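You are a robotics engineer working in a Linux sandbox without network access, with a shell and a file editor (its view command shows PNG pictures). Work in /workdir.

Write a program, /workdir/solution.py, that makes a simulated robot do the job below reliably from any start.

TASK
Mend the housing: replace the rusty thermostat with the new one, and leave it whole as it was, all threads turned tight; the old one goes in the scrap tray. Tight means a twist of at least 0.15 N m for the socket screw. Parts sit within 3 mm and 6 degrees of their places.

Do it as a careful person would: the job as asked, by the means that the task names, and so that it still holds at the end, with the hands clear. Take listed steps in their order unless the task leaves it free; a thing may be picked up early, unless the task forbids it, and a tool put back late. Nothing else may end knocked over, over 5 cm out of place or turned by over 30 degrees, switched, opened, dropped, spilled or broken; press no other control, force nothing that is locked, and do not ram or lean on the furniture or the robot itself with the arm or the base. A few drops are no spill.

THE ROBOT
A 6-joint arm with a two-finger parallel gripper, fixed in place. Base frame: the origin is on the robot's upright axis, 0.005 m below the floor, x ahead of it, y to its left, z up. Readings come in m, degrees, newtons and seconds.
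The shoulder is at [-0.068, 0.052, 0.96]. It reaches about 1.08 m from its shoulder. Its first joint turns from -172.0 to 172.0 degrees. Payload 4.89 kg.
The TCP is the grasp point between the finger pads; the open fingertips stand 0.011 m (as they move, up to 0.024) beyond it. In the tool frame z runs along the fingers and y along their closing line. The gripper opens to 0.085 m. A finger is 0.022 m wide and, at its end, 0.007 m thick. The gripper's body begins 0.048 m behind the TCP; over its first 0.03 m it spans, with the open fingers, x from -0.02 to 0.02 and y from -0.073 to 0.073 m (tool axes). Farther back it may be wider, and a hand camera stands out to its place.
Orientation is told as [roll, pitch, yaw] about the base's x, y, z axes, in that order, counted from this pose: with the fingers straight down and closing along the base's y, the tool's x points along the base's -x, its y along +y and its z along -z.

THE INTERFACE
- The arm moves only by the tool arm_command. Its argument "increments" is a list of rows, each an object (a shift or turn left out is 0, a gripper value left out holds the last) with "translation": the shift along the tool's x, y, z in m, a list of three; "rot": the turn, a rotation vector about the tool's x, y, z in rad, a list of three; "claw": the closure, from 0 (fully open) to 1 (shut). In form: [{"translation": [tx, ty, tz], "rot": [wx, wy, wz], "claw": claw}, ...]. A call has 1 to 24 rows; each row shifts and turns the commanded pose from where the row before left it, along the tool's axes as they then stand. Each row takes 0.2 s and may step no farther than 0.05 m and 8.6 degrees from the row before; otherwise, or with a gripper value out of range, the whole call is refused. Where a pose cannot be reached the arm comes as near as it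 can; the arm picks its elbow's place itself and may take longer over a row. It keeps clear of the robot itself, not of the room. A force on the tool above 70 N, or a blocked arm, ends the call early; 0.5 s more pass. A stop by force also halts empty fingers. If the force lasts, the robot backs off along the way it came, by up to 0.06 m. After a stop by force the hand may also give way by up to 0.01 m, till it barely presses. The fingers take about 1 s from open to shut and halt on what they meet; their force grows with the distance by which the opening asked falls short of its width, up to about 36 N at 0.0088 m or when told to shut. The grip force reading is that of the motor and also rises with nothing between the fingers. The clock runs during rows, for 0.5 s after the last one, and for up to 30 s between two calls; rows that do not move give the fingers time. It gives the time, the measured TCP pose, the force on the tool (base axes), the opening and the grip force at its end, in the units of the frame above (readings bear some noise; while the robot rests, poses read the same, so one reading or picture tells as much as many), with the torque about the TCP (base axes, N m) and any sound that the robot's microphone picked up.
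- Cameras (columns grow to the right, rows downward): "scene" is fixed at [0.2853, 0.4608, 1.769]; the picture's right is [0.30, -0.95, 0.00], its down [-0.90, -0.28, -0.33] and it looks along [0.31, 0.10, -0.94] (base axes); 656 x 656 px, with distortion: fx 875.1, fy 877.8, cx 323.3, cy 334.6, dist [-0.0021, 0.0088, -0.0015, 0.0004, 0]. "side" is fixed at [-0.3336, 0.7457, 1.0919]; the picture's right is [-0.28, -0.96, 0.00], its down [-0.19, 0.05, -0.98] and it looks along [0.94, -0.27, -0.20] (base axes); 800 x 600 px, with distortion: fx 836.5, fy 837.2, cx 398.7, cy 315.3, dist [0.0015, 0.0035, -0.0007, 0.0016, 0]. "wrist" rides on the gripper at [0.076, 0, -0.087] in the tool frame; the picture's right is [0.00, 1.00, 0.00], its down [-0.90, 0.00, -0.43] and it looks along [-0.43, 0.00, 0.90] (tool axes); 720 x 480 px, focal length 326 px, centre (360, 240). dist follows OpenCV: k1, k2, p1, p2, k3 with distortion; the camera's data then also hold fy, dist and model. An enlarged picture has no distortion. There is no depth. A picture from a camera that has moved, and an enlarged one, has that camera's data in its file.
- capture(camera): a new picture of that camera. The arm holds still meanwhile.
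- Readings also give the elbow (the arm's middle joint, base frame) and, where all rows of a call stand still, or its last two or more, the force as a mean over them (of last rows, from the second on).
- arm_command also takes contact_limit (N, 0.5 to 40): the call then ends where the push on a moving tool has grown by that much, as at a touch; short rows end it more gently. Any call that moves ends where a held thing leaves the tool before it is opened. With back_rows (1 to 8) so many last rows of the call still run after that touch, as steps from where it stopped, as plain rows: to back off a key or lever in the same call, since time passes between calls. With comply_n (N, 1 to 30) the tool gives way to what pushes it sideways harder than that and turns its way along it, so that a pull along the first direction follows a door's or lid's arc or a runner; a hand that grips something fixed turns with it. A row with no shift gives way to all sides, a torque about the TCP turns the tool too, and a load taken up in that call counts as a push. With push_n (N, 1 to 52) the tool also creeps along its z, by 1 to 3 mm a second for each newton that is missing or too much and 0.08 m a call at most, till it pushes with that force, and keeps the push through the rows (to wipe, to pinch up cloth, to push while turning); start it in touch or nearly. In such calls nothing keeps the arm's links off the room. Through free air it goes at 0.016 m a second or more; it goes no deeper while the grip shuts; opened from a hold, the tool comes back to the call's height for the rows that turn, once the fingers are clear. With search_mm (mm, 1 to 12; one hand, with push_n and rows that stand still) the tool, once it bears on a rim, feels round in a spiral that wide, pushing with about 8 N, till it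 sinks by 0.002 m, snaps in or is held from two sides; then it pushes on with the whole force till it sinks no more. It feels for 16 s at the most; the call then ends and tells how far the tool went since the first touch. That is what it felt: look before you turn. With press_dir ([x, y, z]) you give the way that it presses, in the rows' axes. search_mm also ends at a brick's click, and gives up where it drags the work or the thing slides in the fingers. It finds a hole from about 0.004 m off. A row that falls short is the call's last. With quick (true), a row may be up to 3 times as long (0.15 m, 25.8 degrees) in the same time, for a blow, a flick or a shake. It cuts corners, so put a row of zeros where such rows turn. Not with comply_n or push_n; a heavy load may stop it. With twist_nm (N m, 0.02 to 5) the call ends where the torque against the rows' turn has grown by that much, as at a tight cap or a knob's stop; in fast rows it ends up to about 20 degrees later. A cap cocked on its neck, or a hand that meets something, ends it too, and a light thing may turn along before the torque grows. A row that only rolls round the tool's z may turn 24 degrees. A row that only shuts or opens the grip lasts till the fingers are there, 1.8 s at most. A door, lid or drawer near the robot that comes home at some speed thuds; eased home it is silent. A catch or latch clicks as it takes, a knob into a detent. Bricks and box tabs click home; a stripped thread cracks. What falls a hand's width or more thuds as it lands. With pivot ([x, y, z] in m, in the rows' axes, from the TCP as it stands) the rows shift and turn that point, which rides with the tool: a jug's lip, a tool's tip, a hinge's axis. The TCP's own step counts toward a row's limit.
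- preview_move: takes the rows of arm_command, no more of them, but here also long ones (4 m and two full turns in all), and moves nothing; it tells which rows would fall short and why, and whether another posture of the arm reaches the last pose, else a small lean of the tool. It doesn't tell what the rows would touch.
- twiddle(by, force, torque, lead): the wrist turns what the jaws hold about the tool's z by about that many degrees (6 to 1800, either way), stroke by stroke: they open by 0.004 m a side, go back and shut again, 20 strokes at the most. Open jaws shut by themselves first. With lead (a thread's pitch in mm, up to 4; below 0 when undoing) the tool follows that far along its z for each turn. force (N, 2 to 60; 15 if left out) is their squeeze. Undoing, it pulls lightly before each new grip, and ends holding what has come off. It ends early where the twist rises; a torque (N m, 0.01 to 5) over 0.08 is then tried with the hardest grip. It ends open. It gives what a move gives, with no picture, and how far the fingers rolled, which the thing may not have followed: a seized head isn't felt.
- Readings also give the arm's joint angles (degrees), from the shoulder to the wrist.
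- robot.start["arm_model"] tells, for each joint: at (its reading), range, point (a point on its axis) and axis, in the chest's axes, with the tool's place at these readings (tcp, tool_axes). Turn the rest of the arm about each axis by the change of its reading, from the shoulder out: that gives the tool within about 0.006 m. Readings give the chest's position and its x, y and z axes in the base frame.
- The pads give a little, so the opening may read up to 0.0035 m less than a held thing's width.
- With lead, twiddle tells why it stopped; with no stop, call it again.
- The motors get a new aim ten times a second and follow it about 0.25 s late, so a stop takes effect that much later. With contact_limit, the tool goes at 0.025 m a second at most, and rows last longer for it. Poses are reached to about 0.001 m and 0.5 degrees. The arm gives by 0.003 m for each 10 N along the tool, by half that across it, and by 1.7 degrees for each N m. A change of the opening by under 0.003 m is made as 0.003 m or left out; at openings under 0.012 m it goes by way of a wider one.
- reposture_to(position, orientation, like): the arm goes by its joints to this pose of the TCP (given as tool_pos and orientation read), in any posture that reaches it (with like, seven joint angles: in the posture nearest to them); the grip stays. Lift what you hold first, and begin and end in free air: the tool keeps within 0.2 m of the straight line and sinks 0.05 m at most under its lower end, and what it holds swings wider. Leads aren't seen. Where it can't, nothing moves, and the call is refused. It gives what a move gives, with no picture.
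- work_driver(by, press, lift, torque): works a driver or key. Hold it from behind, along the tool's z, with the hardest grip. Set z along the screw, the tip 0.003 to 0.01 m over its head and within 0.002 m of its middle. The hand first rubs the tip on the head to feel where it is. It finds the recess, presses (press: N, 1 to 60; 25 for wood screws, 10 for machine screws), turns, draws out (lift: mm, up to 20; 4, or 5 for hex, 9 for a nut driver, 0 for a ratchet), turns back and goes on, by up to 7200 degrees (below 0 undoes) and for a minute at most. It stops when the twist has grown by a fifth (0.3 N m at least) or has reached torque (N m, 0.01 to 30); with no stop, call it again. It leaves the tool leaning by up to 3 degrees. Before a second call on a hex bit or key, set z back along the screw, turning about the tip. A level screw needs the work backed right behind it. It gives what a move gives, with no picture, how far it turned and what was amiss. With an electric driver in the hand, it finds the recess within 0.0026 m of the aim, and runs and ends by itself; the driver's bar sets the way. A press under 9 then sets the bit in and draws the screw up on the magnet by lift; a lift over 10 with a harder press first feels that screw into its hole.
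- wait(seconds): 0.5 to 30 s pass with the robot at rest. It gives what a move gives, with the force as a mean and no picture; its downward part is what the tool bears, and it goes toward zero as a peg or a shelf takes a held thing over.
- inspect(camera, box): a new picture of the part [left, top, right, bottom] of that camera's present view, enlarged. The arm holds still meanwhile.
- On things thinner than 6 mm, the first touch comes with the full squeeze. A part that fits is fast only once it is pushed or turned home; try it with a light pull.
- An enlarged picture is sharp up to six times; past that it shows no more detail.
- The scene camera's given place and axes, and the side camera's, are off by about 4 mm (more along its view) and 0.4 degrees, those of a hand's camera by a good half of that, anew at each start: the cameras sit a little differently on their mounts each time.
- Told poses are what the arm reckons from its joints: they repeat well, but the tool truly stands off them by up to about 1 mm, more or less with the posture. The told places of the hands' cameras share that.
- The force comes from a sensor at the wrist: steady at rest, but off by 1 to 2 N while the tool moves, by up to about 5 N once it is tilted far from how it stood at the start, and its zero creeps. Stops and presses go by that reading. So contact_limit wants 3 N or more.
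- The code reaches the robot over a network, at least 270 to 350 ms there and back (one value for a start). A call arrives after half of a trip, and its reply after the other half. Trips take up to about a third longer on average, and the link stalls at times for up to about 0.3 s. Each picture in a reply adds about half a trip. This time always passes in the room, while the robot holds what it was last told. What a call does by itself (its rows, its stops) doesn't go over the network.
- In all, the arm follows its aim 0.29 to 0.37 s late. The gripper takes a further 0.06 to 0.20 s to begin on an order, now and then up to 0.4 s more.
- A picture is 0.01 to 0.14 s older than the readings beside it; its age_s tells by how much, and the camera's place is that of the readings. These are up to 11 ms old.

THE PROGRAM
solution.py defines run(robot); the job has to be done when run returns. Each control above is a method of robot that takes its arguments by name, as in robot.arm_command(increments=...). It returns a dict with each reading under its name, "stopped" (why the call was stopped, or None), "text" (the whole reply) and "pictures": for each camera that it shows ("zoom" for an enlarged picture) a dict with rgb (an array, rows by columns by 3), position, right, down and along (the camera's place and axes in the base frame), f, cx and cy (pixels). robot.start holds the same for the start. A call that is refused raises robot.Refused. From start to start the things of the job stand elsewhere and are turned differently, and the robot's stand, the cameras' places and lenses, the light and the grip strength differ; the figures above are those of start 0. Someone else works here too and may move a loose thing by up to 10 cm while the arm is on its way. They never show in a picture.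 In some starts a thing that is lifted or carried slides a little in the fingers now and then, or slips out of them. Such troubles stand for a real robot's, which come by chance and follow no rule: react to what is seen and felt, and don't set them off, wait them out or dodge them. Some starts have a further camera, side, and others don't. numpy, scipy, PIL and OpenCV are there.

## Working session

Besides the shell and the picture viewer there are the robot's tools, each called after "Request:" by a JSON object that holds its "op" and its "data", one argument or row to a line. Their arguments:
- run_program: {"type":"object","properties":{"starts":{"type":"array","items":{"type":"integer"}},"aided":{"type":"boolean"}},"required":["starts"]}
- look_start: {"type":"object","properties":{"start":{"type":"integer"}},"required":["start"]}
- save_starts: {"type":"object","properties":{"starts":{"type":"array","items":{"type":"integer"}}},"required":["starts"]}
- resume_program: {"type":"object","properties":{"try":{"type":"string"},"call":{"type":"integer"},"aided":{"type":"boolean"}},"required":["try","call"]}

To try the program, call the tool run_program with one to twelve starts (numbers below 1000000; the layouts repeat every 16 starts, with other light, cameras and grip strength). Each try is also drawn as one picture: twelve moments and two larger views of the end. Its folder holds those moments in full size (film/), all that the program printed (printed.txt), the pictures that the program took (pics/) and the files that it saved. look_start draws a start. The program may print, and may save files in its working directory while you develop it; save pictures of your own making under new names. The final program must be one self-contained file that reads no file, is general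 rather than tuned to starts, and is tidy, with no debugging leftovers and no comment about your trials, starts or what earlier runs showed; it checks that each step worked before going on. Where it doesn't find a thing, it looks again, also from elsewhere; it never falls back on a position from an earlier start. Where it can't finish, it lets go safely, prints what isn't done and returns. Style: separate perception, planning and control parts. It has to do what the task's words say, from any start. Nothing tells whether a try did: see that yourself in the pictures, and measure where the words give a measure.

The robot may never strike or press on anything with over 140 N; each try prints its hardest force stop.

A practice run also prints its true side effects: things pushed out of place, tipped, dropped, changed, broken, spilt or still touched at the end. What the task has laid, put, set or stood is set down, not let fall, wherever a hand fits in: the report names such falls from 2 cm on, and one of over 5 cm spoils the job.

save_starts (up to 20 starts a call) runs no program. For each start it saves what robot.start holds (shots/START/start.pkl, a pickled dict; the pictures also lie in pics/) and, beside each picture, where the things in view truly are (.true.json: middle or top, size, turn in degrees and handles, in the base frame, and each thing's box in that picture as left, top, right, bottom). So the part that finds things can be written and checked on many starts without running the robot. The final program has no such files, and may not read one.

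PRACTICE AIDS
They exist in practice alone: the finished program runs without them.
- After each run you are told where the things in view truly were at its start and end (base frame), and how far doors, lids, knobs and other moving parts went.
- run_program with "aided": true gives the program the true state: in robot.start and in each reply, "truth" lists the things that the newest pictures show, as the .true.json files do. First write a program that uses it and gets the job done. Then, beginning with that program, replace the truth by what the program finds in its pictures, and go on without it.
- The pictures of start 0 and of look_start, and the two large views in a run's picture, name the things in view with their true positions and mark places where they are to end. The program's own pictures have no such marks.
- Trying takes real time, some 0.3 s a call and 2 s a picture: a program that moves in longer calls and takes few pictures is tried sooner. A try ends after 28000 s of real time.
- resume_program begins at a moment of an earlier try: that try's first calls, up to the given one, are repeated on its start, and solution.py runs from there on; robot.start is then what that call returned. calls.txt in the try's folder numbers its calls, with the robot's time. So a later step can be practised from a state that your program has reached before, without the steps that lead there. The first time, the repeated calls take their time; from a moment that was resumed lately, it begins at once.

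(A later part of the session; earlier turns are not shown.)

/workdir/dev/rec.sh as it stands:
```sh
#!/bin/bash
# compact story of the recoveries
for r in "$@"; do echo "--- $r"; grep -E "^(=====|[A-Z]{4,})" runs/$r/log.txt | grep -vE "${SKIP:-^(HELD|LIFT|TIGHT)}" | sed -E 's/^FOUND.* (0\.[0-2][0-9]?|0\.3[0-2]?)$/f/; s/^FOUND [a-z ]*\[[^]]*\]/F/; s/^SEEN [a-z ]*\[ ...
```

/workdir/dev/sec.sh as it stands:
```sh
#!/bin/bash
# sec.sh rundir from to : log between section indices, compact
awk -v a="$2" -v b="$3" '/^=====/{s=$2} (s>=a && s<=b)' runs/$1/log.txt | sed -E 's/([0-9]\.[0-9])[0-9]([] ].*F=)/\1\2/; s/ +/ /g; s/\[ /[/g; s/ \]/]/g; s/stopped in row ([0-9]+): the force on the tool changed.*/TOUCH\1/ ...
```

Request:
{"op": "run_program", "data": {
  "starts": [48,49,50,51,52,53,54,55,36,19,43,39],
  "aided": true
}}

```text
start 48: the program ran to its end; ended at 1362 s after 609 calls; force stops 0; side effects: none; picture: runs/022_start48/film.png
truly, at the start (base frame, m): new thermostat middle [0.675, 0.446, 0.759], turned -41.0 degrees; water outlet middle [0.66, 0.583, 0.824], turned -52.0 degrees; socket screw middle [0.631, 0.62, 0.795], turned -52.0 degrees; socket screw middle [0.69, 0.545, 0.795], turned -52.0 degrees; rusty thermostat middle [0.66, 0.583, 0.783], turned -52.0 degrees; scrap top [0.498, 0.706, 0.734], turned -34.0 degrees; scrap tray middle [0.498, 0.706, 0.748], turned -34.0 degrees
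truly, at the end (base frame, m): new thermostat middle [0.66, 0.583, 0.783], turned -50.0 degrees; water outlet middle [0.66, 0.583, 0.825], turned -52.0 degrees; socket screw middle [0.631, 0.62, 0.796], turned -69.0 degrees; socket screw middle [0.624, 0.373, 0.736], turned 176.0 degrees; rusty thermostat middle [0.493, 0.7, 0.763], turned -35.0 degrees; scrap top [0.498, 0.706, 0.734], turned -34.0 degrees; hex key middle [0.808, 0.419, 0.804], turned 38.0 degrees; scrap tray middle [0.498, 0.706, 0.748], turned -34.0 degrees; leaflet middle [0.86, 0.737, 0.863], turned -58.0 degrees
Not done: put the right screw in: the right screw could not be stood up

start 49: the program ran to its end; ended at 1048 s after 386 calls; force stops 0; side effects: none; picture: runs/022_start49/film.png
truly, at the start (base frame, m): new thermostat middle [0.528, 0.585, 0.766], turned 42.0 degrees; water outlet middle [0.669, 0.618, 0.831], turned -52.0 degrees; socket screw middle [0.639, 0.656, 0.802], turned -52.0 degrees; socket screw middle [0.698, 0.58, 0.802], turned -52.0 degrees; rusty thermostat middle [0.669, 0.618, 0.79], turned -52.0 degrees; scrap top [0.479, 0.72, 0.741], turned -69.0 degrees
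truly, at the end (base frame, m): new thermostat middle [0.669, 0.618, 0.79], turned 128.0 degrees; water outlet middle [0.668, 0.619, 0.831], turned -52.0 degrees; socket screw middle [0.639, 0.656, 0.802], turned -82.0 degrees; socket screw middle [0.698, 0.58, 0.802], turned -79.0 degrees; rusty thermostat middle [0.474, 0.715, 0.77], turned -34.0 degrees; scrap top [0.479, 0.72, 0.741], turned -69.0 degrees; hex key middle [0.815, 0.455, 0.811], turned -52.0 degrees; scrap tray middle [0.479, 0.72, 0.755], turned -69.0 degrees; leaflet middle [0.813, 0.837, 0.87], turned -65.0 degrees
Done.

start 50: the program ran to its end; ended at 1058 s after 389 calls; force stops 0; side effects: none; picture: runs/022_start50/film.png
truly, at the start (base frame, m): new thermostat middle [0.395, 0.596, 0.773], turned 148.0 degrees; water outlet middle [0.476, 0.677, 0.839], turned -40.0 degrees; socket screw middle [0.439, 0.708, 0.81], turned -40.0 degrees; socket screw middle [0.513, 0.646, 0.81], turned -40.0 degrees; rusty thermostat middle [0.476, 0.677, 0.797], turned -40.0 degrees; scrap top [0.287, 0.831, 0.749], turned -26.0 degrees; hex key middle [0.654, 0.548, 0.818], turned -40.0 degrees
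truly, at the end (base frame, m): new thermostat middle [0.476, 0.676, 0.797], turned 140.0 degrees; water outlet middle [0.477, 0.677, 0.839], turned -40.0 degrees; socket screw middle [0.439, 0.708, 0.81], turned -76.0 degrees; socket screw middle [0.513, 0.646, 0.81], turned -78.0 degrees; rusty thermostat middle [0.287, 0.825, 0.777], turned -15.0 degrees; scrap top [0.287, 0.831, 0.749], turned -26.0 degrees; hex key middle [0.654, 0.549, 0.818], turned -40.0 degrees; scrap tray middle [0.287, 0.831, 0.762], turned -26.0 degrees; leaflet middle [0.622, 0.901, 0.877], turned -50.0 degrees
Done.

start 51: the program ran to its end; ended at 1045 s after 386 calls; force stops 0; side effects: none; picture: runs/022_start51/film.png
truly, at the start (base frame, m): new thermostat middle [0.544, 0.538, 0.777], turned -20.0 degrees; water outlet middle [0.561, 0.647, 0.842], turned -46.0 degrees; socket screw middle [0.527, 0.682, 0.813], turned -46.0 degrees; socket screw middle [0.594, 0.613, 0.813], turned -46.0 degrees; rusty thermostat middle [0.561, 0.647, 0.801], turned -46.0 degrees; scrap top [0.386, 0.727, 0.752], turned -24.0 degrees; hex key middle [0.724, 0.5, 0.821], turned -46.0 degrees
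truly, at the end (base frame, m): new thermostat middle [0.561, 0.648, 0.801], turned -46.0 degrees; water outlet middle [0.561, 0.647, 0.842], turned -46.0 degrees; socket screw middle [0.527, 0.682, 0.813], turned -80.0 degrees; socket screw middle [0.594, 0.613, 0.813], turned -81.0 degrees; rusty thermostat middle [0.381, 0.723, 0.781], turned -28.0 degrees; scrap top [0.386, 0.727, 0.752], turned -24.0 degrees; hex key middle [0.726, 0.5, 0.821], turned -46.0 degrees; scrap tray middle [0.386, 0.727, 0.766], turned -24.0 degrees; leaflet middle [0.65, 0.892, 0.881], turned -63.0 degrees
Done.

start 52: the program ran to its end; ended at 675 s after 266 calls; force stops 0; side effects: none; picture: runs/022_start52/film.png
truly, at the start (base frame, m): new thermostat middle [0.495, 0.503, 0.778], turned 59.0 degrees; water outlet middle [0.533, 0.608, 0.844], turned -46.0 degrees; socket screw middle [0.5, 0.643, 0.815], turned -46.0 degrees; socket screw middle [0.566, 0.573, 0.815], turned -46.0 degrees; rusty thermostat middle [0.533, 0.608, 0.803], turned -46.0 degrees; scrap top [0.339, 0.745, 0.754], turned -79.0 degrees
truly, at the end (base frame, m): new thermostat middle [0.495, 0.503, 0.778], turned 59.0 degrees; water outlet middle [0.384, 0.561, 0.786], turned -46.0 degrees; socket screw middle [0.646, 0.513, 0.768], turned -46.0 degrees; socket screw middle [0.666, 0.491, 0.768], turned 133.0 degrees; rusty thermostat middle [0.533, 0.609, 0.803], turned -47.0 degrees; scrap top [0.339, 0.745, 0.754], turned -79.0 degrees; hex key middle [0.695, 0.46, 0.823], turned 44.0 degrees; scrap tray middle [0.339, 0.745, 0.767], turned -79.0 degrees; leaflet middle [0.634, 0.88, 0.883], turned -33.0 degrees
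Not done: scrap the rusty thermostat: the rusty thermostat could not be gripped

start 53: the program ran to its end; ended at 1076 s after 407 calls; force stops 0; side effects: none; picture: runs/022_start53/film.png
truly, at the start (base frame, m): new thermostat middle [0.553, 0.583, 0.775], turned -50.0 degrees; water outlet middle [0.62, 0.647, 0.841], turned -47.0 degrees; socket screw middle [0.587, 0.682, 0.812], turned -47.0 degrees; socket screw middle [0.652, 0.612, 0.812], turned -47.0 degrees; rusty thermostat middle [0.62, 0.647, 0.799], turned -47.0 degrees; scrap top [0.535, 0.791, 0.751], turned -38.0 degrees
truly, at the end (base frame, m): new thermostat middle [0.619, 0.647, 0.799], turned -47.0 degrees; water outlet middle [0.62, 0.647, 0.841], turned -48.0 degrees; socket screw middle [0.587, 0.682, 0.812], turned -78.0 degrees; socket screw middle [0.652, 0.612, 0.812], turned -75.0 degrees; rusty thermostat middle [0.528, 0.783, 0.779], turned 57.0 degrees; scrap top [0.535, 0.791, 0.751], turned -38.0 degrees; hex key middle [0.779, 0.497, 0.82], turned -47.0 degrees; scrap tray middle [0.535, 0.791, 0.764], turned -38.0 degrees; leaflet middle [0.864, 0.797, 0.879], turned -60.0 degrees
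Done.

start 54: the program ran to its end; ended at 541 s after 218 calls; force stops 0; side effects: none; picture: runs/022_start54/film.png
truly, at the start (base frame, m): new thermostat middle [0.449, 0.563, 0.778], turned 110.0 degrees; water outlet middle [0.424, 0.729, 0.844], turned -42.0 degrees; socket screw middle [0.388, 0.761, 0.815], turned -42.0 degrees; socket screw middle [0.46, 0.697, 0.815], turned -42.0 degrees; rusty thermostat middle [0.424, 0.729, 0.802], turned -42.0 degrees; scrap top [0.263, 0.885, 0.754], turned -57.0 degrees
truly, at the end (base frame, m): new thermostat middle [0.424, 0.729, 0.802], turned 139.0 degrees; water outlet middle [0.332, 0.625, 0.786], turned -42.0 degrees; socket screw middle [0.544, 0.643, 0.768], turned -41.0 degrees; socket screw middle [0.567, 0.622, 0.768], turned 120.0 degrees; rusty thermostat middle [0.26, 0.878, 0.782], turned -15.0 degrees; scrap top [0.263, 0.885, 0.754], turned -57.0 degrees; hex key middle [0.597, 0.594, 0.823], turned 48.0 degrees; scrap tray middle [0.263, 0.885, 0.767], turned -57.0 degrees; leaflet middle [0.584, 0.987, 0.882], turned -59.0 degrees
Not done: seat the new thermostat: a part slipped out of the fingers

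start 55: the program ran to its end; ended at 1216 s after 464 calls; force stops 0; side effects: none; picture: runs/022_start55/film.png
truly, at the start (base frame, m): new thermostat middle [0.365, 0.74, 0.761], turned 125.0 degrees; water outlet middle [0.512, 0.673, 0.827], turned -49.0 degrees; socket screw middle [0.48, 0.709, 0.798], turned -49.0 degrees; socket screw middle [0.543, 0.637, 0.798], turned -49.0 degrees; rusty thermostat middle [0.512, 0.673, 0.786], turned -49.0 degrees; scrap top [0.414, 0.9, 0.737], turned -34.0 degrees; hex key middle [0.666, 0.517, 0.806], turned -49.0 degrees
truly, at the end (base frame, m): new thermostat middle [0.511, 0.673, 0.786], turned 131.0 degrees; water outlet middle [0.512, 0.673, 0.827], turned -49.0 degrees; socket screw middle [0.48, 0.709, 0.798], turned -64.0 degrees; socket screw middle [0.543, 0.637, 0.798], turned -88.0 degrees; rusty thermostat middle [0.407, 0.893, 0.765], turned 62.0 degrees; scrap top [0.414, 0.9, 0.737], turned -34.0 degrees; hex key middle [0.666, 0.517, 0.806], turned -49.0 degrees; leaflet middle [0.723, 0.74, 0.866], turned -38.0 degrees; scrap tray middle [0.414, 0.9, 0.75], turned -34.0 degrees
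Done.

start 36: the program ran to its end; ended at 1225 s after 441 calls; force stops 0; side effects: none; picture: runs/022_start36/film.png
truly, at the start (base frame, m): new thermostat middle [0.495, 0.503, 0.763], turned 59.0 degrees; water outlet middle [0.533, 0.608, 0.829], turned -46.0 degrees; socket screw middle [0.5, 0.643, 0.8], turned -46.0 degrees; socket screw middle [0.566, 0.573, 0.8], turned -46.0 degrees; rusty thermostat middle [0.533, 0.608, 0.787], turned -46.0 degrees; scrap top [0.339, 0.745, 0.739], turned -79.0 degrees
truly, at the end (base frame, m): new thermostat middle [0.534, 0.608, 0.787], turned 134.0 degrees; water outlet middle [0.533, 0.608, 0.829], turned -46.0 degrees; socket screw middle [0.5, 0.643, 0.8], turned -93.0 degrees; socket screw middle [0.566, 0.573, 0.8], turned -68.0 degrees; rusty thermostat middle [0.336, 0.737, 0.767], turned -24.0 degrees; scrap top [0.339, 0.745, 0.739], turned -79.0 degrees; hex key middle [0.696, 0.46, 0.808], turned -46.0 degrees; scrap tray middle [0.339, 0.745, 0.752], turned -79.0 degrees; leaflet middle [0.634, 0.88, 0.867], turned -33.0 degrees
Done.

start 19: the program ran to its end; ended at 1045 s after 386 calls; force stops 0; side effects: none; picture: runs/022_start19/film.png
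truly, at the start (base frame, m): new thermostat middle [0.545, 0.538, 0.767], turned -20.0 degrees; water outlet middle [0.561, 0.647, 0.832], turned -46.0 degrees; socket screw middle [0.528, 0.681, 0.803], turned -46.0 degrees; socket screw middle [0.594, 0.612, 0.803], turned -46.0 degrees; rusty thermostat middle [0.561, 0.647, 0.791], turned -46.0 degrees; scrap top [0.387, 0.727, 0.742], turned -24.0 degrees; scrap tray middle [0.387, 0.727, 0.756], turned -24.0 degrees
truly, at the end (base frame, m): new thermostat middle [0.56, 0.647, 0.791], turned -46.0 degrees; water outlet middle [0.561, 0.647, 0.832], turned -46.0 degrees; socket screw middle [0.528, 0.681, 0.803], turned -102.0 degrees; socket screw middle [0.594, 0.612, 0.803], turned -102.0 degrees; rusty thermostat middle [0.382, 0.721, 0.771], turned -28.0 degrees; scrap top [0.387, 0.727, 0.742], turned -24.0 degrees; hex key middle [0.726, 0.499, 0.811], turned -46.0 degrees; scrap tray middle [0.387, 0.727, 0.756], turned -24.0 degrees; leaflet middle [0.65, 0.892, 0.871], turned -63.0 degrees
Done.

start 43: the program ran to its end; ended at 646 s after 286 calls; force stops 0; side effects: th outlet is still touched; picture: runs/022_start43/film.png
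truly, at the start (base frame, m): new thermostat middle [0.345, 0.57, 0.76], turned 178.0 degrees; water outlet middle [0.397, 0.708, 0.825], turned -44.0 degrees; socket screw middle [0.363, 0.742, 0.796], turned -44.0 degrees; socket screw middle [0.432, 0.675, 0.796], turned -44.0 degrees; rusty thermostat middle [0.397, 0.708, 0.784], turned -44.0 degrees; scrap top [0.182, 0.867, 0.735], turned -43.0 degrees; hex key middle [0.565, 0.566, 0.804], turned -44.0 degrees; scrap tray middle [0.182, 0.867, 0.749], turned -43.0 degrees
truly, at the end (base frame, m): new thermostat middle [0.398, 0.709, 0.784], turned 137.0 degrees; water outlet middle [0.39, 0.7, 0.856], turned -51.0 degrees; socket screw middle [0.514, 0.616, 0.75], turned -10.0 degrees; socket screw middle [0.534, 0.596, 0.75], turned 139.0 degrees; rusty thermostat middle [0.182, 0.86, 0.764], turned -11.0 degrees; scrap top [0.182, 0.867, 0.735], turned -43.0 degrees; hex key middle [0.563, 0.568, 0.805], turned 46.0 degrees; leaflet middle [0.53, 0.981, 0.864], turned -46.0 degrees; scrap tray middle [0.182, 0.867, 0.749], turned -43.0 degrees
Not done: put the outlet back: a place is out of the arm's reach

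start 39: the program ran to its end; ended at 1411 s after 596 calls; force stops 0; side effects: none; picture: runs/022_start39/film.png
truly, at the start (base frame, m): new thermostat middle [0.365, 0.74, 0.775], turned 125.0 degrees; water outlet middle [0.512, 0.673, 0.84], turned -49.0 degrees; socket screw middle [0.48, 0.709, 0.811], turned -49.0 degrees; socket screw middle [0.543, 0.637, 0.811], turned -49.0 degrees; rusty thermostat middle [0.512, 0.673, 0.799], turned -49.0 degrees; scrap top [0.414, 0.9, 0.75], turned -34.0 degrees
truly, at the end (base frame, m): new thermostat middle [0.512, 0.673, 0.799], turned 131.0 degrees; water outlet middle [0.512, 0.673, 0.84], turned -50.0 degrees; socket screw middle [0.48, 0.709, 0.811], turned -106.0 degrees; socket screw middle [0.543, 0.637, 0.811], turned -105.0 degrees; rusty thermostat middle [0.411, 0.898, 0.779], turned 71.0 degrees; scrap top [0.414, 0.9, 0.75], turned -34.0 degrees; hex key middle [0.666, 0.518, 0.82], turned -50.0 degrees; leaflet middle [0.723, 0.74, 0.879], turned -38.0 degrees; scrap tray middle [0.414, 0.9, 0.764], turned -34.0 degrees
Done.
```

```bash
cd /workdir && dev/rec.sh 022_start48 022_start55 022_start36 022_start39 | sed -E 's/#[0-9]+\|(S [0-9.]+\|)?(L True -?0\.[0-9]\|)?(S [0-9.]+\|)?//g'; echo; dev/sec.sh 022_start52 5 5 | grep -v preview | sed -n '9,19p' | cut -c1-200; echo; dev/sec.sh 022_start54 6 6 | tail -n 12 | cut -c1-260; echo; dev/sec.sh 022_start43 7 7 | tail -n 14 | cut -c1-330
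```

```text
--- 022_start48
L True 5.8|EASED -0.1|S 0.68|DROPPED|F [95 -62 5] 81 0.46|PINCH 0.013 45 hand 36 121 16 0|L True -3.2|f|F [171 -167 5] 81 0.47|PINCH 0.013 45 hand 36 31 202 0|L True -0.9|F [150 -167 5] 81 0.45|PINCH 0.013 45 hand 36 1 198 0|L True -3.8|F [143 -157 5] 81 0.45|PINCH 0.013 45 hand 36 173 186 0|L True 0.7|F [129 -164 5] 81 0.47|PINCH 0.013 45 hand 36 11 192 0|L True -2.7|F [140 -164 5] 81 0.46|PINCH 0.013 45 hand 36 5 201 0|L True -2.6|
--- 022_start55
L True -1.1|L True 0.4|S 0.74|DROPPED|F [0 -115 36 ] 0 0.48|S 0.78|L True 3.9|EASED 0.5|S 0.57|S 0.57|L True 4.1|EASED 0.8|S 0.74|
--- 022_start36
L True 1.7|L True 4.0|EASED -2.3|S 0.53|S 0.54|L True 3.6|EASED -2.2|S 0.43|S 0.57|L True -0.1|S 0.74|
--- 022_start39
DROPPED|F [82 -137 5] 81 0.53|PINCH 0.013 45 hand 36 65 188 0|L True -0.9|f|F [145 -161 13] 0 0.81|S 0.9|L True -0.4|DROPPED|f|f|F [-0 0 93] 1 0.52|S 0.74|L True 0.2|

162 t=434.9 arm [12] p=[-0.6 -0.58 174.09] y=0.0 tl=0.3 F=[0.28 0.01 0.6] T=[0.03 0.06 0.02] w=30.0 g=0.0 
163 t=436.6 arm [4] p=[-0.4 -0.65 110.89] y=0.1 tl=0.3 F=[0.28 0.29 1.] T=[-0.03 0.04 0.03] w=30.0 g=0.0 
164 inspect {'camera': 'wrist', 'box': [278, 177, 441, 325]} 
SEEN rusty thermostat [0.39 -0.09 -0.14] 0.3 0.65
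165 t=440.3 arm [11, 4.0] p=[-0.3 -0.58 89.09] y=0.1 tl=0.3 F=[0.07 0.07 0.4] T=[-0.01 0.01 0.] w=30.0 g=0.0 
166 t=442.2 arm [3] p=[-0.4 -0.51 89.29] y=0.1 tl=0.3 F=[0.13 0.93 0.63] T=[0.04 0.01 0.] w=12.0 g=42.3 
 * rusty thermostat [-0.8 -0.3 53.39] yaw 0 tilt 0 [24.39 81.39]
167 t=445.9 arm [13, 10] p=[-0.3 -0.44 128.59] y=0.1 tl=0.3 F=[0.34 0.64 -0.2] T=[-0.08 0.05 0.] w=0.0 g=31.1 stopped in row 13: the held thing left the tool; the commanded pose is now the measured on
 * rusty thermostat [-0.11 0.42 53.39] yaw 7 tilt 0 [24.39 81.39]
DROPPED
168 t=447.4 arm [3] p=[-0.3 -0.44 128.49] y=0.1 tl=0.3 F=[0.1 0.52 -0.36] T=[-0.1 -0. 0.] w=0.0 g=33.3 

213 t=531.5 arm [1] p=[0.2 -0.25 135.68] y=179.8 tl=1.0 F=[0.03 0.56 -2.1] T=[-0.07 -0.01 0.] w=12.0 g=42.1 
 * new thermostat [0.19 -0.6 98.58] yaw 180 tilt 1 [69.58 127.58]
214 inspect {'camera': 'wrist', 'box': [259, 187, 459, 376]} 
HELD new thermostat [1.84 -0.19 0.1] [-0.08 -1.09 -0.22] 0.61
215 t=533.9 arm [1] p=[0.6 -0.34 135.78] y=-179.7 tl=1.1 F=[-0.07 0.07 -1.7] T=[-0.01 0.01 0.] w=12.0 g=41.7 
 * new thermostat [0.93 0.07 98.58] yaw -179 tilt 1 [69.58 127.58]
216 inspect {'camera': 'wrist', 'box': [259, 189, 459, 379]} 
HELD new thermostat [1.31 -0.07 -0.1] [-0.12 -1.09 -0.11] 0.61
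217 t=540.1 arm [24, 4.0] p=[1.0 -0.65 105.18] y=-179.7 tl=1.0 F=[-0.47 0.38 0.3] T=[-0.05 0.02 0.] w=0.0 g=31.6 stopped in row 21: the held thing left the tool; the commanded pose is now the measured one
 * new thermostat [-0.48 0.15 52.58] yaw -179 tilt 0 [24.58 81.58]
DROPPED
218 t=541.0 arm [3] p=[0.9 -0.71 105.28] y=-179.7 tl=1.1 F=[-0.1 0.17 -0.07] T=[-0.03 -0.03 0.01] w=0.0 g=33.5 stopped in row 1: the held thing left the tool; the commanded pose is now the measured one

279 t=630.0 arm [8] p=[-70.3 -139.98 175.4] y=90.3 tl=0.1 F=[-0.7 0.29 1.] T=[-0.04 -0.06 0.01] w=55.1 g=0.0 
280 t=631.8 arm [4] p=[-70.4 -139.97 103.] y=89.7 tl=0.0 F=[-1.2 0.09 1.] T=[-0.02 -0.13 0.02] w=55.1 g=0.0 
281 inspect {'camera': 'wrist', 'box': [236, 142, 482, 328]} 
SEEN outlet [0.31 -0.12 -0.34] -0.1 0.81
282 t=636.1 arm [14, 4.0] p=[-69.9 -140.05 75.6] y=89.7 tl=0.0 F=[-1.56 -0.69 1.3] T=[0.1 -0.2 0.03] w=55.1 g=0.1 
283 t=638.4 arm [3] p=[-69.8 -140.05 75.6] y=89.7 tl=0.1 F=[-1.11 -0.28 1.6] T=[0.04 -0.13 0.03] w=33.8 g=36.5 
 * water outlet [-70.04 -140.83 36.2] yaw 0 tilt 0 [-0.8 72.2]
284 t=640.2 arm [4, 10] p=[-70.4 -139.41 85.4] y=89.8 tl=0.0 F=[-1.14 -0.69 -0.8] T=[0.1 -0.14 0.] w=33.8 g=37.3 
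 * water outlet [-70.74 -140.11 45.2] yaw 0 tilt 0 [9.2 81.2]
285 t=644.8 arm [18] p=[0.5 0.46 172.4] y=89.8 tl=0.2 F=[-0.8 -2.04 9.2] T=[-0.04 -0.3 0.02] w=33.4 g=36.6 
 * new thermostat [0.25 0.46 52.2] yaw -179 tilt 0 [24.2 81.2]
 * water outlet [0.8 -12.98 124.2] yaw -8 tilt 24 [73.2 175.2]
286 t=646.1 arm [1] p=[0.2 1.31 171.9] y=90.3 tl=0.6 F=[-0.65 -0.77 15.1] T=[0.18 -0.38 0.02] w=33.4 g=36.8 
 * water outlet [0.81 -11.56 124.2] yaw -7 tilt 25 [72.2 176.2]
```

```bash
cd /workdir && dev/rec.sh 022_start52 | sed 's/.*#5/#5/'; dev/sec.sh 022_start52 5 5 | grep -v preview | grep -A9 -m1 "^FOUND.* 0\.[4-9]" | cut -c1-170; echo; dev/sec.sh 022_start48 10 10 | grep -v "preview\|inspect" | grep -A24 "^PINCH" | sed -n '27,50p' | sed -E 's/ T=\[[^]]*\]//' | cut -c1-150; echo; dev/sec.sh 022_start48 10 10 | grep -E "^(PINCH|HELD|LOWER)|\* socket" | sed -E 's/ \* socket screw .* tilt ([0-9]+) .*/t\1/; s/^HELD.*\] (\[.*\]) /H\1/; s/^PINCH.*/\nP/' | tr '\n' ' ' | cut -c1-1800
```

```text
--- 022_start52
#5|S 0.65|DROPPED|f|f|F [-0 -0 57] 0 0.45|S 0.46|S 0.45|S 0.46|S 0.47|S 0.45|
FOUND rusty thermostat [0. 0. 52.3] [-0.04 -0.18 57.46] 0 0.45
233 t=613.8 arm [11] p=[0.1 0.57 174.19] y=105.0 tl=0.3 F=[0.14 0.14 0.] T=[-0.03 0.04 0.] w=30.0 g=0.1 
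234 t=615.3 arm [3] p=[-0.0 0.21 115.79] y=105.2 tl=0.2 F=[-0.07 0.07 0.] T=[-0.01 -0.02 0.03] w=30.0 g=0.0 
235 inspect {'camera': 'wrist', 'box': [276, 173, 442, 325]} 
SEEN rusty thermostat [-0.66 -0.2 1.5] -7.0 0.46
236 t=618.9 arm [11, 4.0] p=[-0.1 0.1 94.99] y=105.2 tl=0.2 F=[-0.29 0.14 0.8] T=[-0.01 -0.05 0.02] w=30.0 g=0.2 
237 t=621.1 arm [3] p=[-0.0 0.77 104.89] y=105.1 tl=0.4 F=[0. -1.21 14.38] T=[-0.15 -0.02 -0.02] w=0.0 g=31.6 
 * rusty thermostat [0.58 1.14 52.39] yaw 15 tilt 0 [24.39 81.39]
238 t=623.6 arm [3] p=[-0.2 1.62 104.19] y=105.2 tl=0.2 F=[0.31 -0.13 0.8] T=[0.04 0.04 0.03] w=30.0 g=0.0 
 * rusty thermostat [-1.52 0.39 53.39] yaw 14 tilt 0 [24.39 81.39]

PINCH 0.013 [-3.35 -18.07 32.48] 45 hand 36 31 202 0
407 t=986.1 arm [24] p=[162.3 -175.02 174.91] y=36.7 tl=34.5 F=[0.89 -0.32 0.1] w=21.6 g=0.2 
408 t=987.3 arm [1] p=[158.1 -175.89 175.31] y=30.5 tl=36.3 F=[1.37 -0.69 0.] w=21.6 g=0.2 
409 t=989.4 arm [6] p=[158.3 -175.65 71.21] y=30.7 tl=35.8 F=[1.15 -1.29 0.5] w=21.6 g=0.0 
410 t=993.2 arm [13, 4.0] p=[158.3 -175.93 34.61] y=30.7 tl=35.8 F=[0.94 -0.74 1.2] w=21.6 g=0.1 
411 t=996.1 arm [9, 4.0] p=[157.6 -176.52 26.41] y=30.7 tl=35.8 F=[1.02 -0.8 0.7] w=21.6 g=0.0 
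412 t=997.3 arm [1] p=[157.7 -176.5 26.71] y=30.7 tl=35.8 F=[1.41 -0.47 1.1] w=21.6 g=0.2 
413 t=999.3 arm [3] p=[157.7 -176.58 27.01] y=30.2 tl=35.8 F=[1.34 -0.75 0.64] w=12.9 g=30.9 
 * socket screw [170.79 -169.16 5.71] yaw -63 tilt 81 [-4.29 15.71]
414 t=1002.3 arm [10, 10] p=[158.0 -176.19 56.21] y=30.2 tl=35.8 F=[1.35 -1.19 -0.7] w=12.9 g=31.0 
 * socket screw [171.4 -168.38 34.71] yaw -63 tilt 81 [24.71 44.71]
HELD right screw [-0.2 -0.27 0.59] [-1.08 0.91 -0.7] 0.68
417 t=1008.8 arm [17] p=[178.9 -163.62 44.81] y=-8.5 tl=46.3 F=[1.25 -0.35 -1.1] w=12.9 g=31.0 
 * socket screw [159.77 -160.52 26.71] yaw -111 tilt 3 [12.71 41.71]
 * socket screw [159.77 -160.52 26.71] yaw -111 tilt 3 [12.71 40.71]
HELD right screw [1.48 7.23 -3.27] [12.27 -2.26 0.19] 0.5
419 t=1011.7 arm [2] p=[177.1 -162.84 52.31] y=-10.1 tl=32.3 F=[1.55 -1.59 -0.8] w=12.9 g=30.5 
 * socket screw [162.75 -161.59 30.71] yaw -112 tilt 11 [14.71 45.71]
 * socket screw [162.75 -161.59 30.71] yaw -112 tilt 11 [15.71 45.71]
HELD right screw [1.05 7.12 -0.72] [13.75 -2.41 0.04] 0.51
421 t=1014.3 arm [1] p=[176.7 -163.17 50.51] y=-10.0 tl=31.3 F=[0.85 -0.54 -0.6] w=12.9 g=30.6 
 * socket screw [162.75 -161.59 28.71] yaw -112 tilt 12 [12.71 43.71]
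 * socket screw [163.37 -160.8 28.71] yaw -112 tilt 12 [12.71 43.71]
HELD right screw [1.44 6.2 -0.11] [12.49 -2.11 -0.04] 0.48

t1 t1 t81  P t81 t81 H[0.59 -9.95 -0.08]0.54 t18 t10 t10 H[0.5 -13.15 0.16]0.54 t13 t13 H[0.54 -14.34 0.11]0.53 t14 H[1.04 -15.98 -0.5]0.58 t16 H[0.59 -14.2 -0.01]0.51 t16 t16 LOWER right screw True -3.2 t81  P t81 t81 H[-1.08 0.91 -0.7]0.68 t3 t3 H[12.27 -2.26 0.19]0.5 t11 t11 H[13.75 -2.41 0.04]0.51 t12 t12 H[12.49 -2.11 -0.04]0.48 t11 t11 H[12.56 -2.04 -0.13]0.48 t11 t11 LOWER right screw True -0.9 t81  P t81 t81 H[1.49 -0.06 -1.41]0.67 t1 H[4.23 -13.71 -0.81]0.54 t14 H[3.65 -12.71 -0.55]0.52 t14 t14 LOWER right screw True -3.8 t81  P t81 t81 t81 H[-0.24 -3.87 1.14]0.59 t28 t2 t3 H[-1.27 6.59 0.48]0.61 t8 t8 H[-0.69 5.97 0.05]0.53 t8 t8 H[-0.79 5.99 0.16]0.56 t8 H[0.52 -3.72 0.75]0.57 t8 t8 LOWER right screw True 0.7 t12 t81  P t81 t81 H[0.37 -0.26 -0.25]0.61 t1 t1 H[4.68 -11.45 -0.03]0.53 t13 t12 H[4.94 -11.84 -0.13]0.5 t13 H[5.09 -11.64 -0.38]0.48 t13 t13 LOWER right screw True -2.7 t81  P t80 t80 H[-0.54 -0.84 0.7]0.64 t3 t3 H[2.35 -12.54 0.29]0.56 t12 H[-1.36 -0.95 1.42]0.58 t2 H[2.01 -12.67 0.53]0.55 t13 H[2.61 -12.46 -0.17]0.49 t13 t13 LOWER right screw True -2.6 t81 
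```

```bash
cd /workdir && python3 - <<'EOF'
import glob,re
for f in sorted(glob.glob('runs/01[5-7]*/log.txt')+glob.glob('runs/022*/log.txt')):
    out=[];last=None;rec=False
    for l in open(f):
        if l.startswith('====='): last=None;rec=False
        if l.startswith('PINCH'): rec=True
        if l.startswith('SEEN'): rec=False
        if l.startswith('HELD') and not rec:
            x=[float(t) for t in re.findall(r'-?\d+\.?\d*(?:e[-+]\d+)?',l)]
            if len(x)>=7 and (abs(x[2])>2 or max(map(abs,x[:2]))>3 or max(map(abs,x[3:6]))>3.5):
                if last is None or max(abs(a-b) for a,b in zip(x[:3],last[:3]))>1.5: out.append(l.split()[1]+str([round(v) for v in x[:6]]))
                last=x
    if out: print(f[5:16],' '.join(out).replace(', ',','))
EOF
```

```text
015_start0/ right[0,0,2,0,0,0]
015_start17 rusty[-1,0,-5,0,1,0]
015_start19 right[-1,0,2,0,0,0] left[0,0,2,0,0,0]
016_start0/ new[-3,0,1,0,3,0]
017_start34 outlet[0,-2,-1,-1,0,-4] outlet[0,0,-2,0,0,-4]
017_start41 right[0,0,2,0,0,0] left[0,0,2,0,0,0]
017_start43 right[-1,0,4,0,-1,0]
017_start44 right[-1,0,2,0,0,0] outlet[0,-2,-7,-1,0,0]
017_start45 hex[-7,0,2,0,3,1]
017_start46 hex[-4,0,-2,0,3,1]
017_start47 left[-1,0,2,0,0,0] rusty[-1,0,-6,0,0,0] right[0,0,-3,0,-2,0]
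022_start19 right[-1,0,4,0,0,0] rusty[0,0,-2,0,2,0] left[1,0,-2,0,0,0] right[1,0,-2,0,3,0]
022_start36 right[0,1,3,0,0,0] outlet[0,-2,-3,-1,0,-3] outlet[-1,-1,2,-1,0,0] outlet[0,-2,0,-1,0,4] outlet[0,0,0,0,0,4] hex[2,0,-4,0,-1,0] hex[2,0,-2,0,-1,1] hex[4,0,-2,0,-3,1]
022_start39 left[0,0,-2,0,0,1] right[1,0,-2,0,0,0]
022_start48 right[0,0,2,0,0,0] rusty[0,0,-4,0,-1,0] left[6,0,-3,0,-5,-1]
022_start49 right[0,0,2,0,0,1] outlet[0,-1,-3,-1,0,-3] hex[-1,0,-4,0,0,0] hex[-3,0,-4,0,1,1] hex[-3,1,-3,0,2,1]
022_start50 right[-1,0,2,0,0,0] rusty[-3,0,-4,0,7,0] rusty[0,0,-3,0,2,0]
022_start52 right[0,0,2,0,0,0]
022_start53 right[-1,0,2,0,0,0]
022_start54 right[-1,0,3,0,-1,0] rusty[1,0,-2,0,0,-1]
022_start55 right[0,0,2,0,-1,0] outlet[0,-3,-1,-1,0,0]
```

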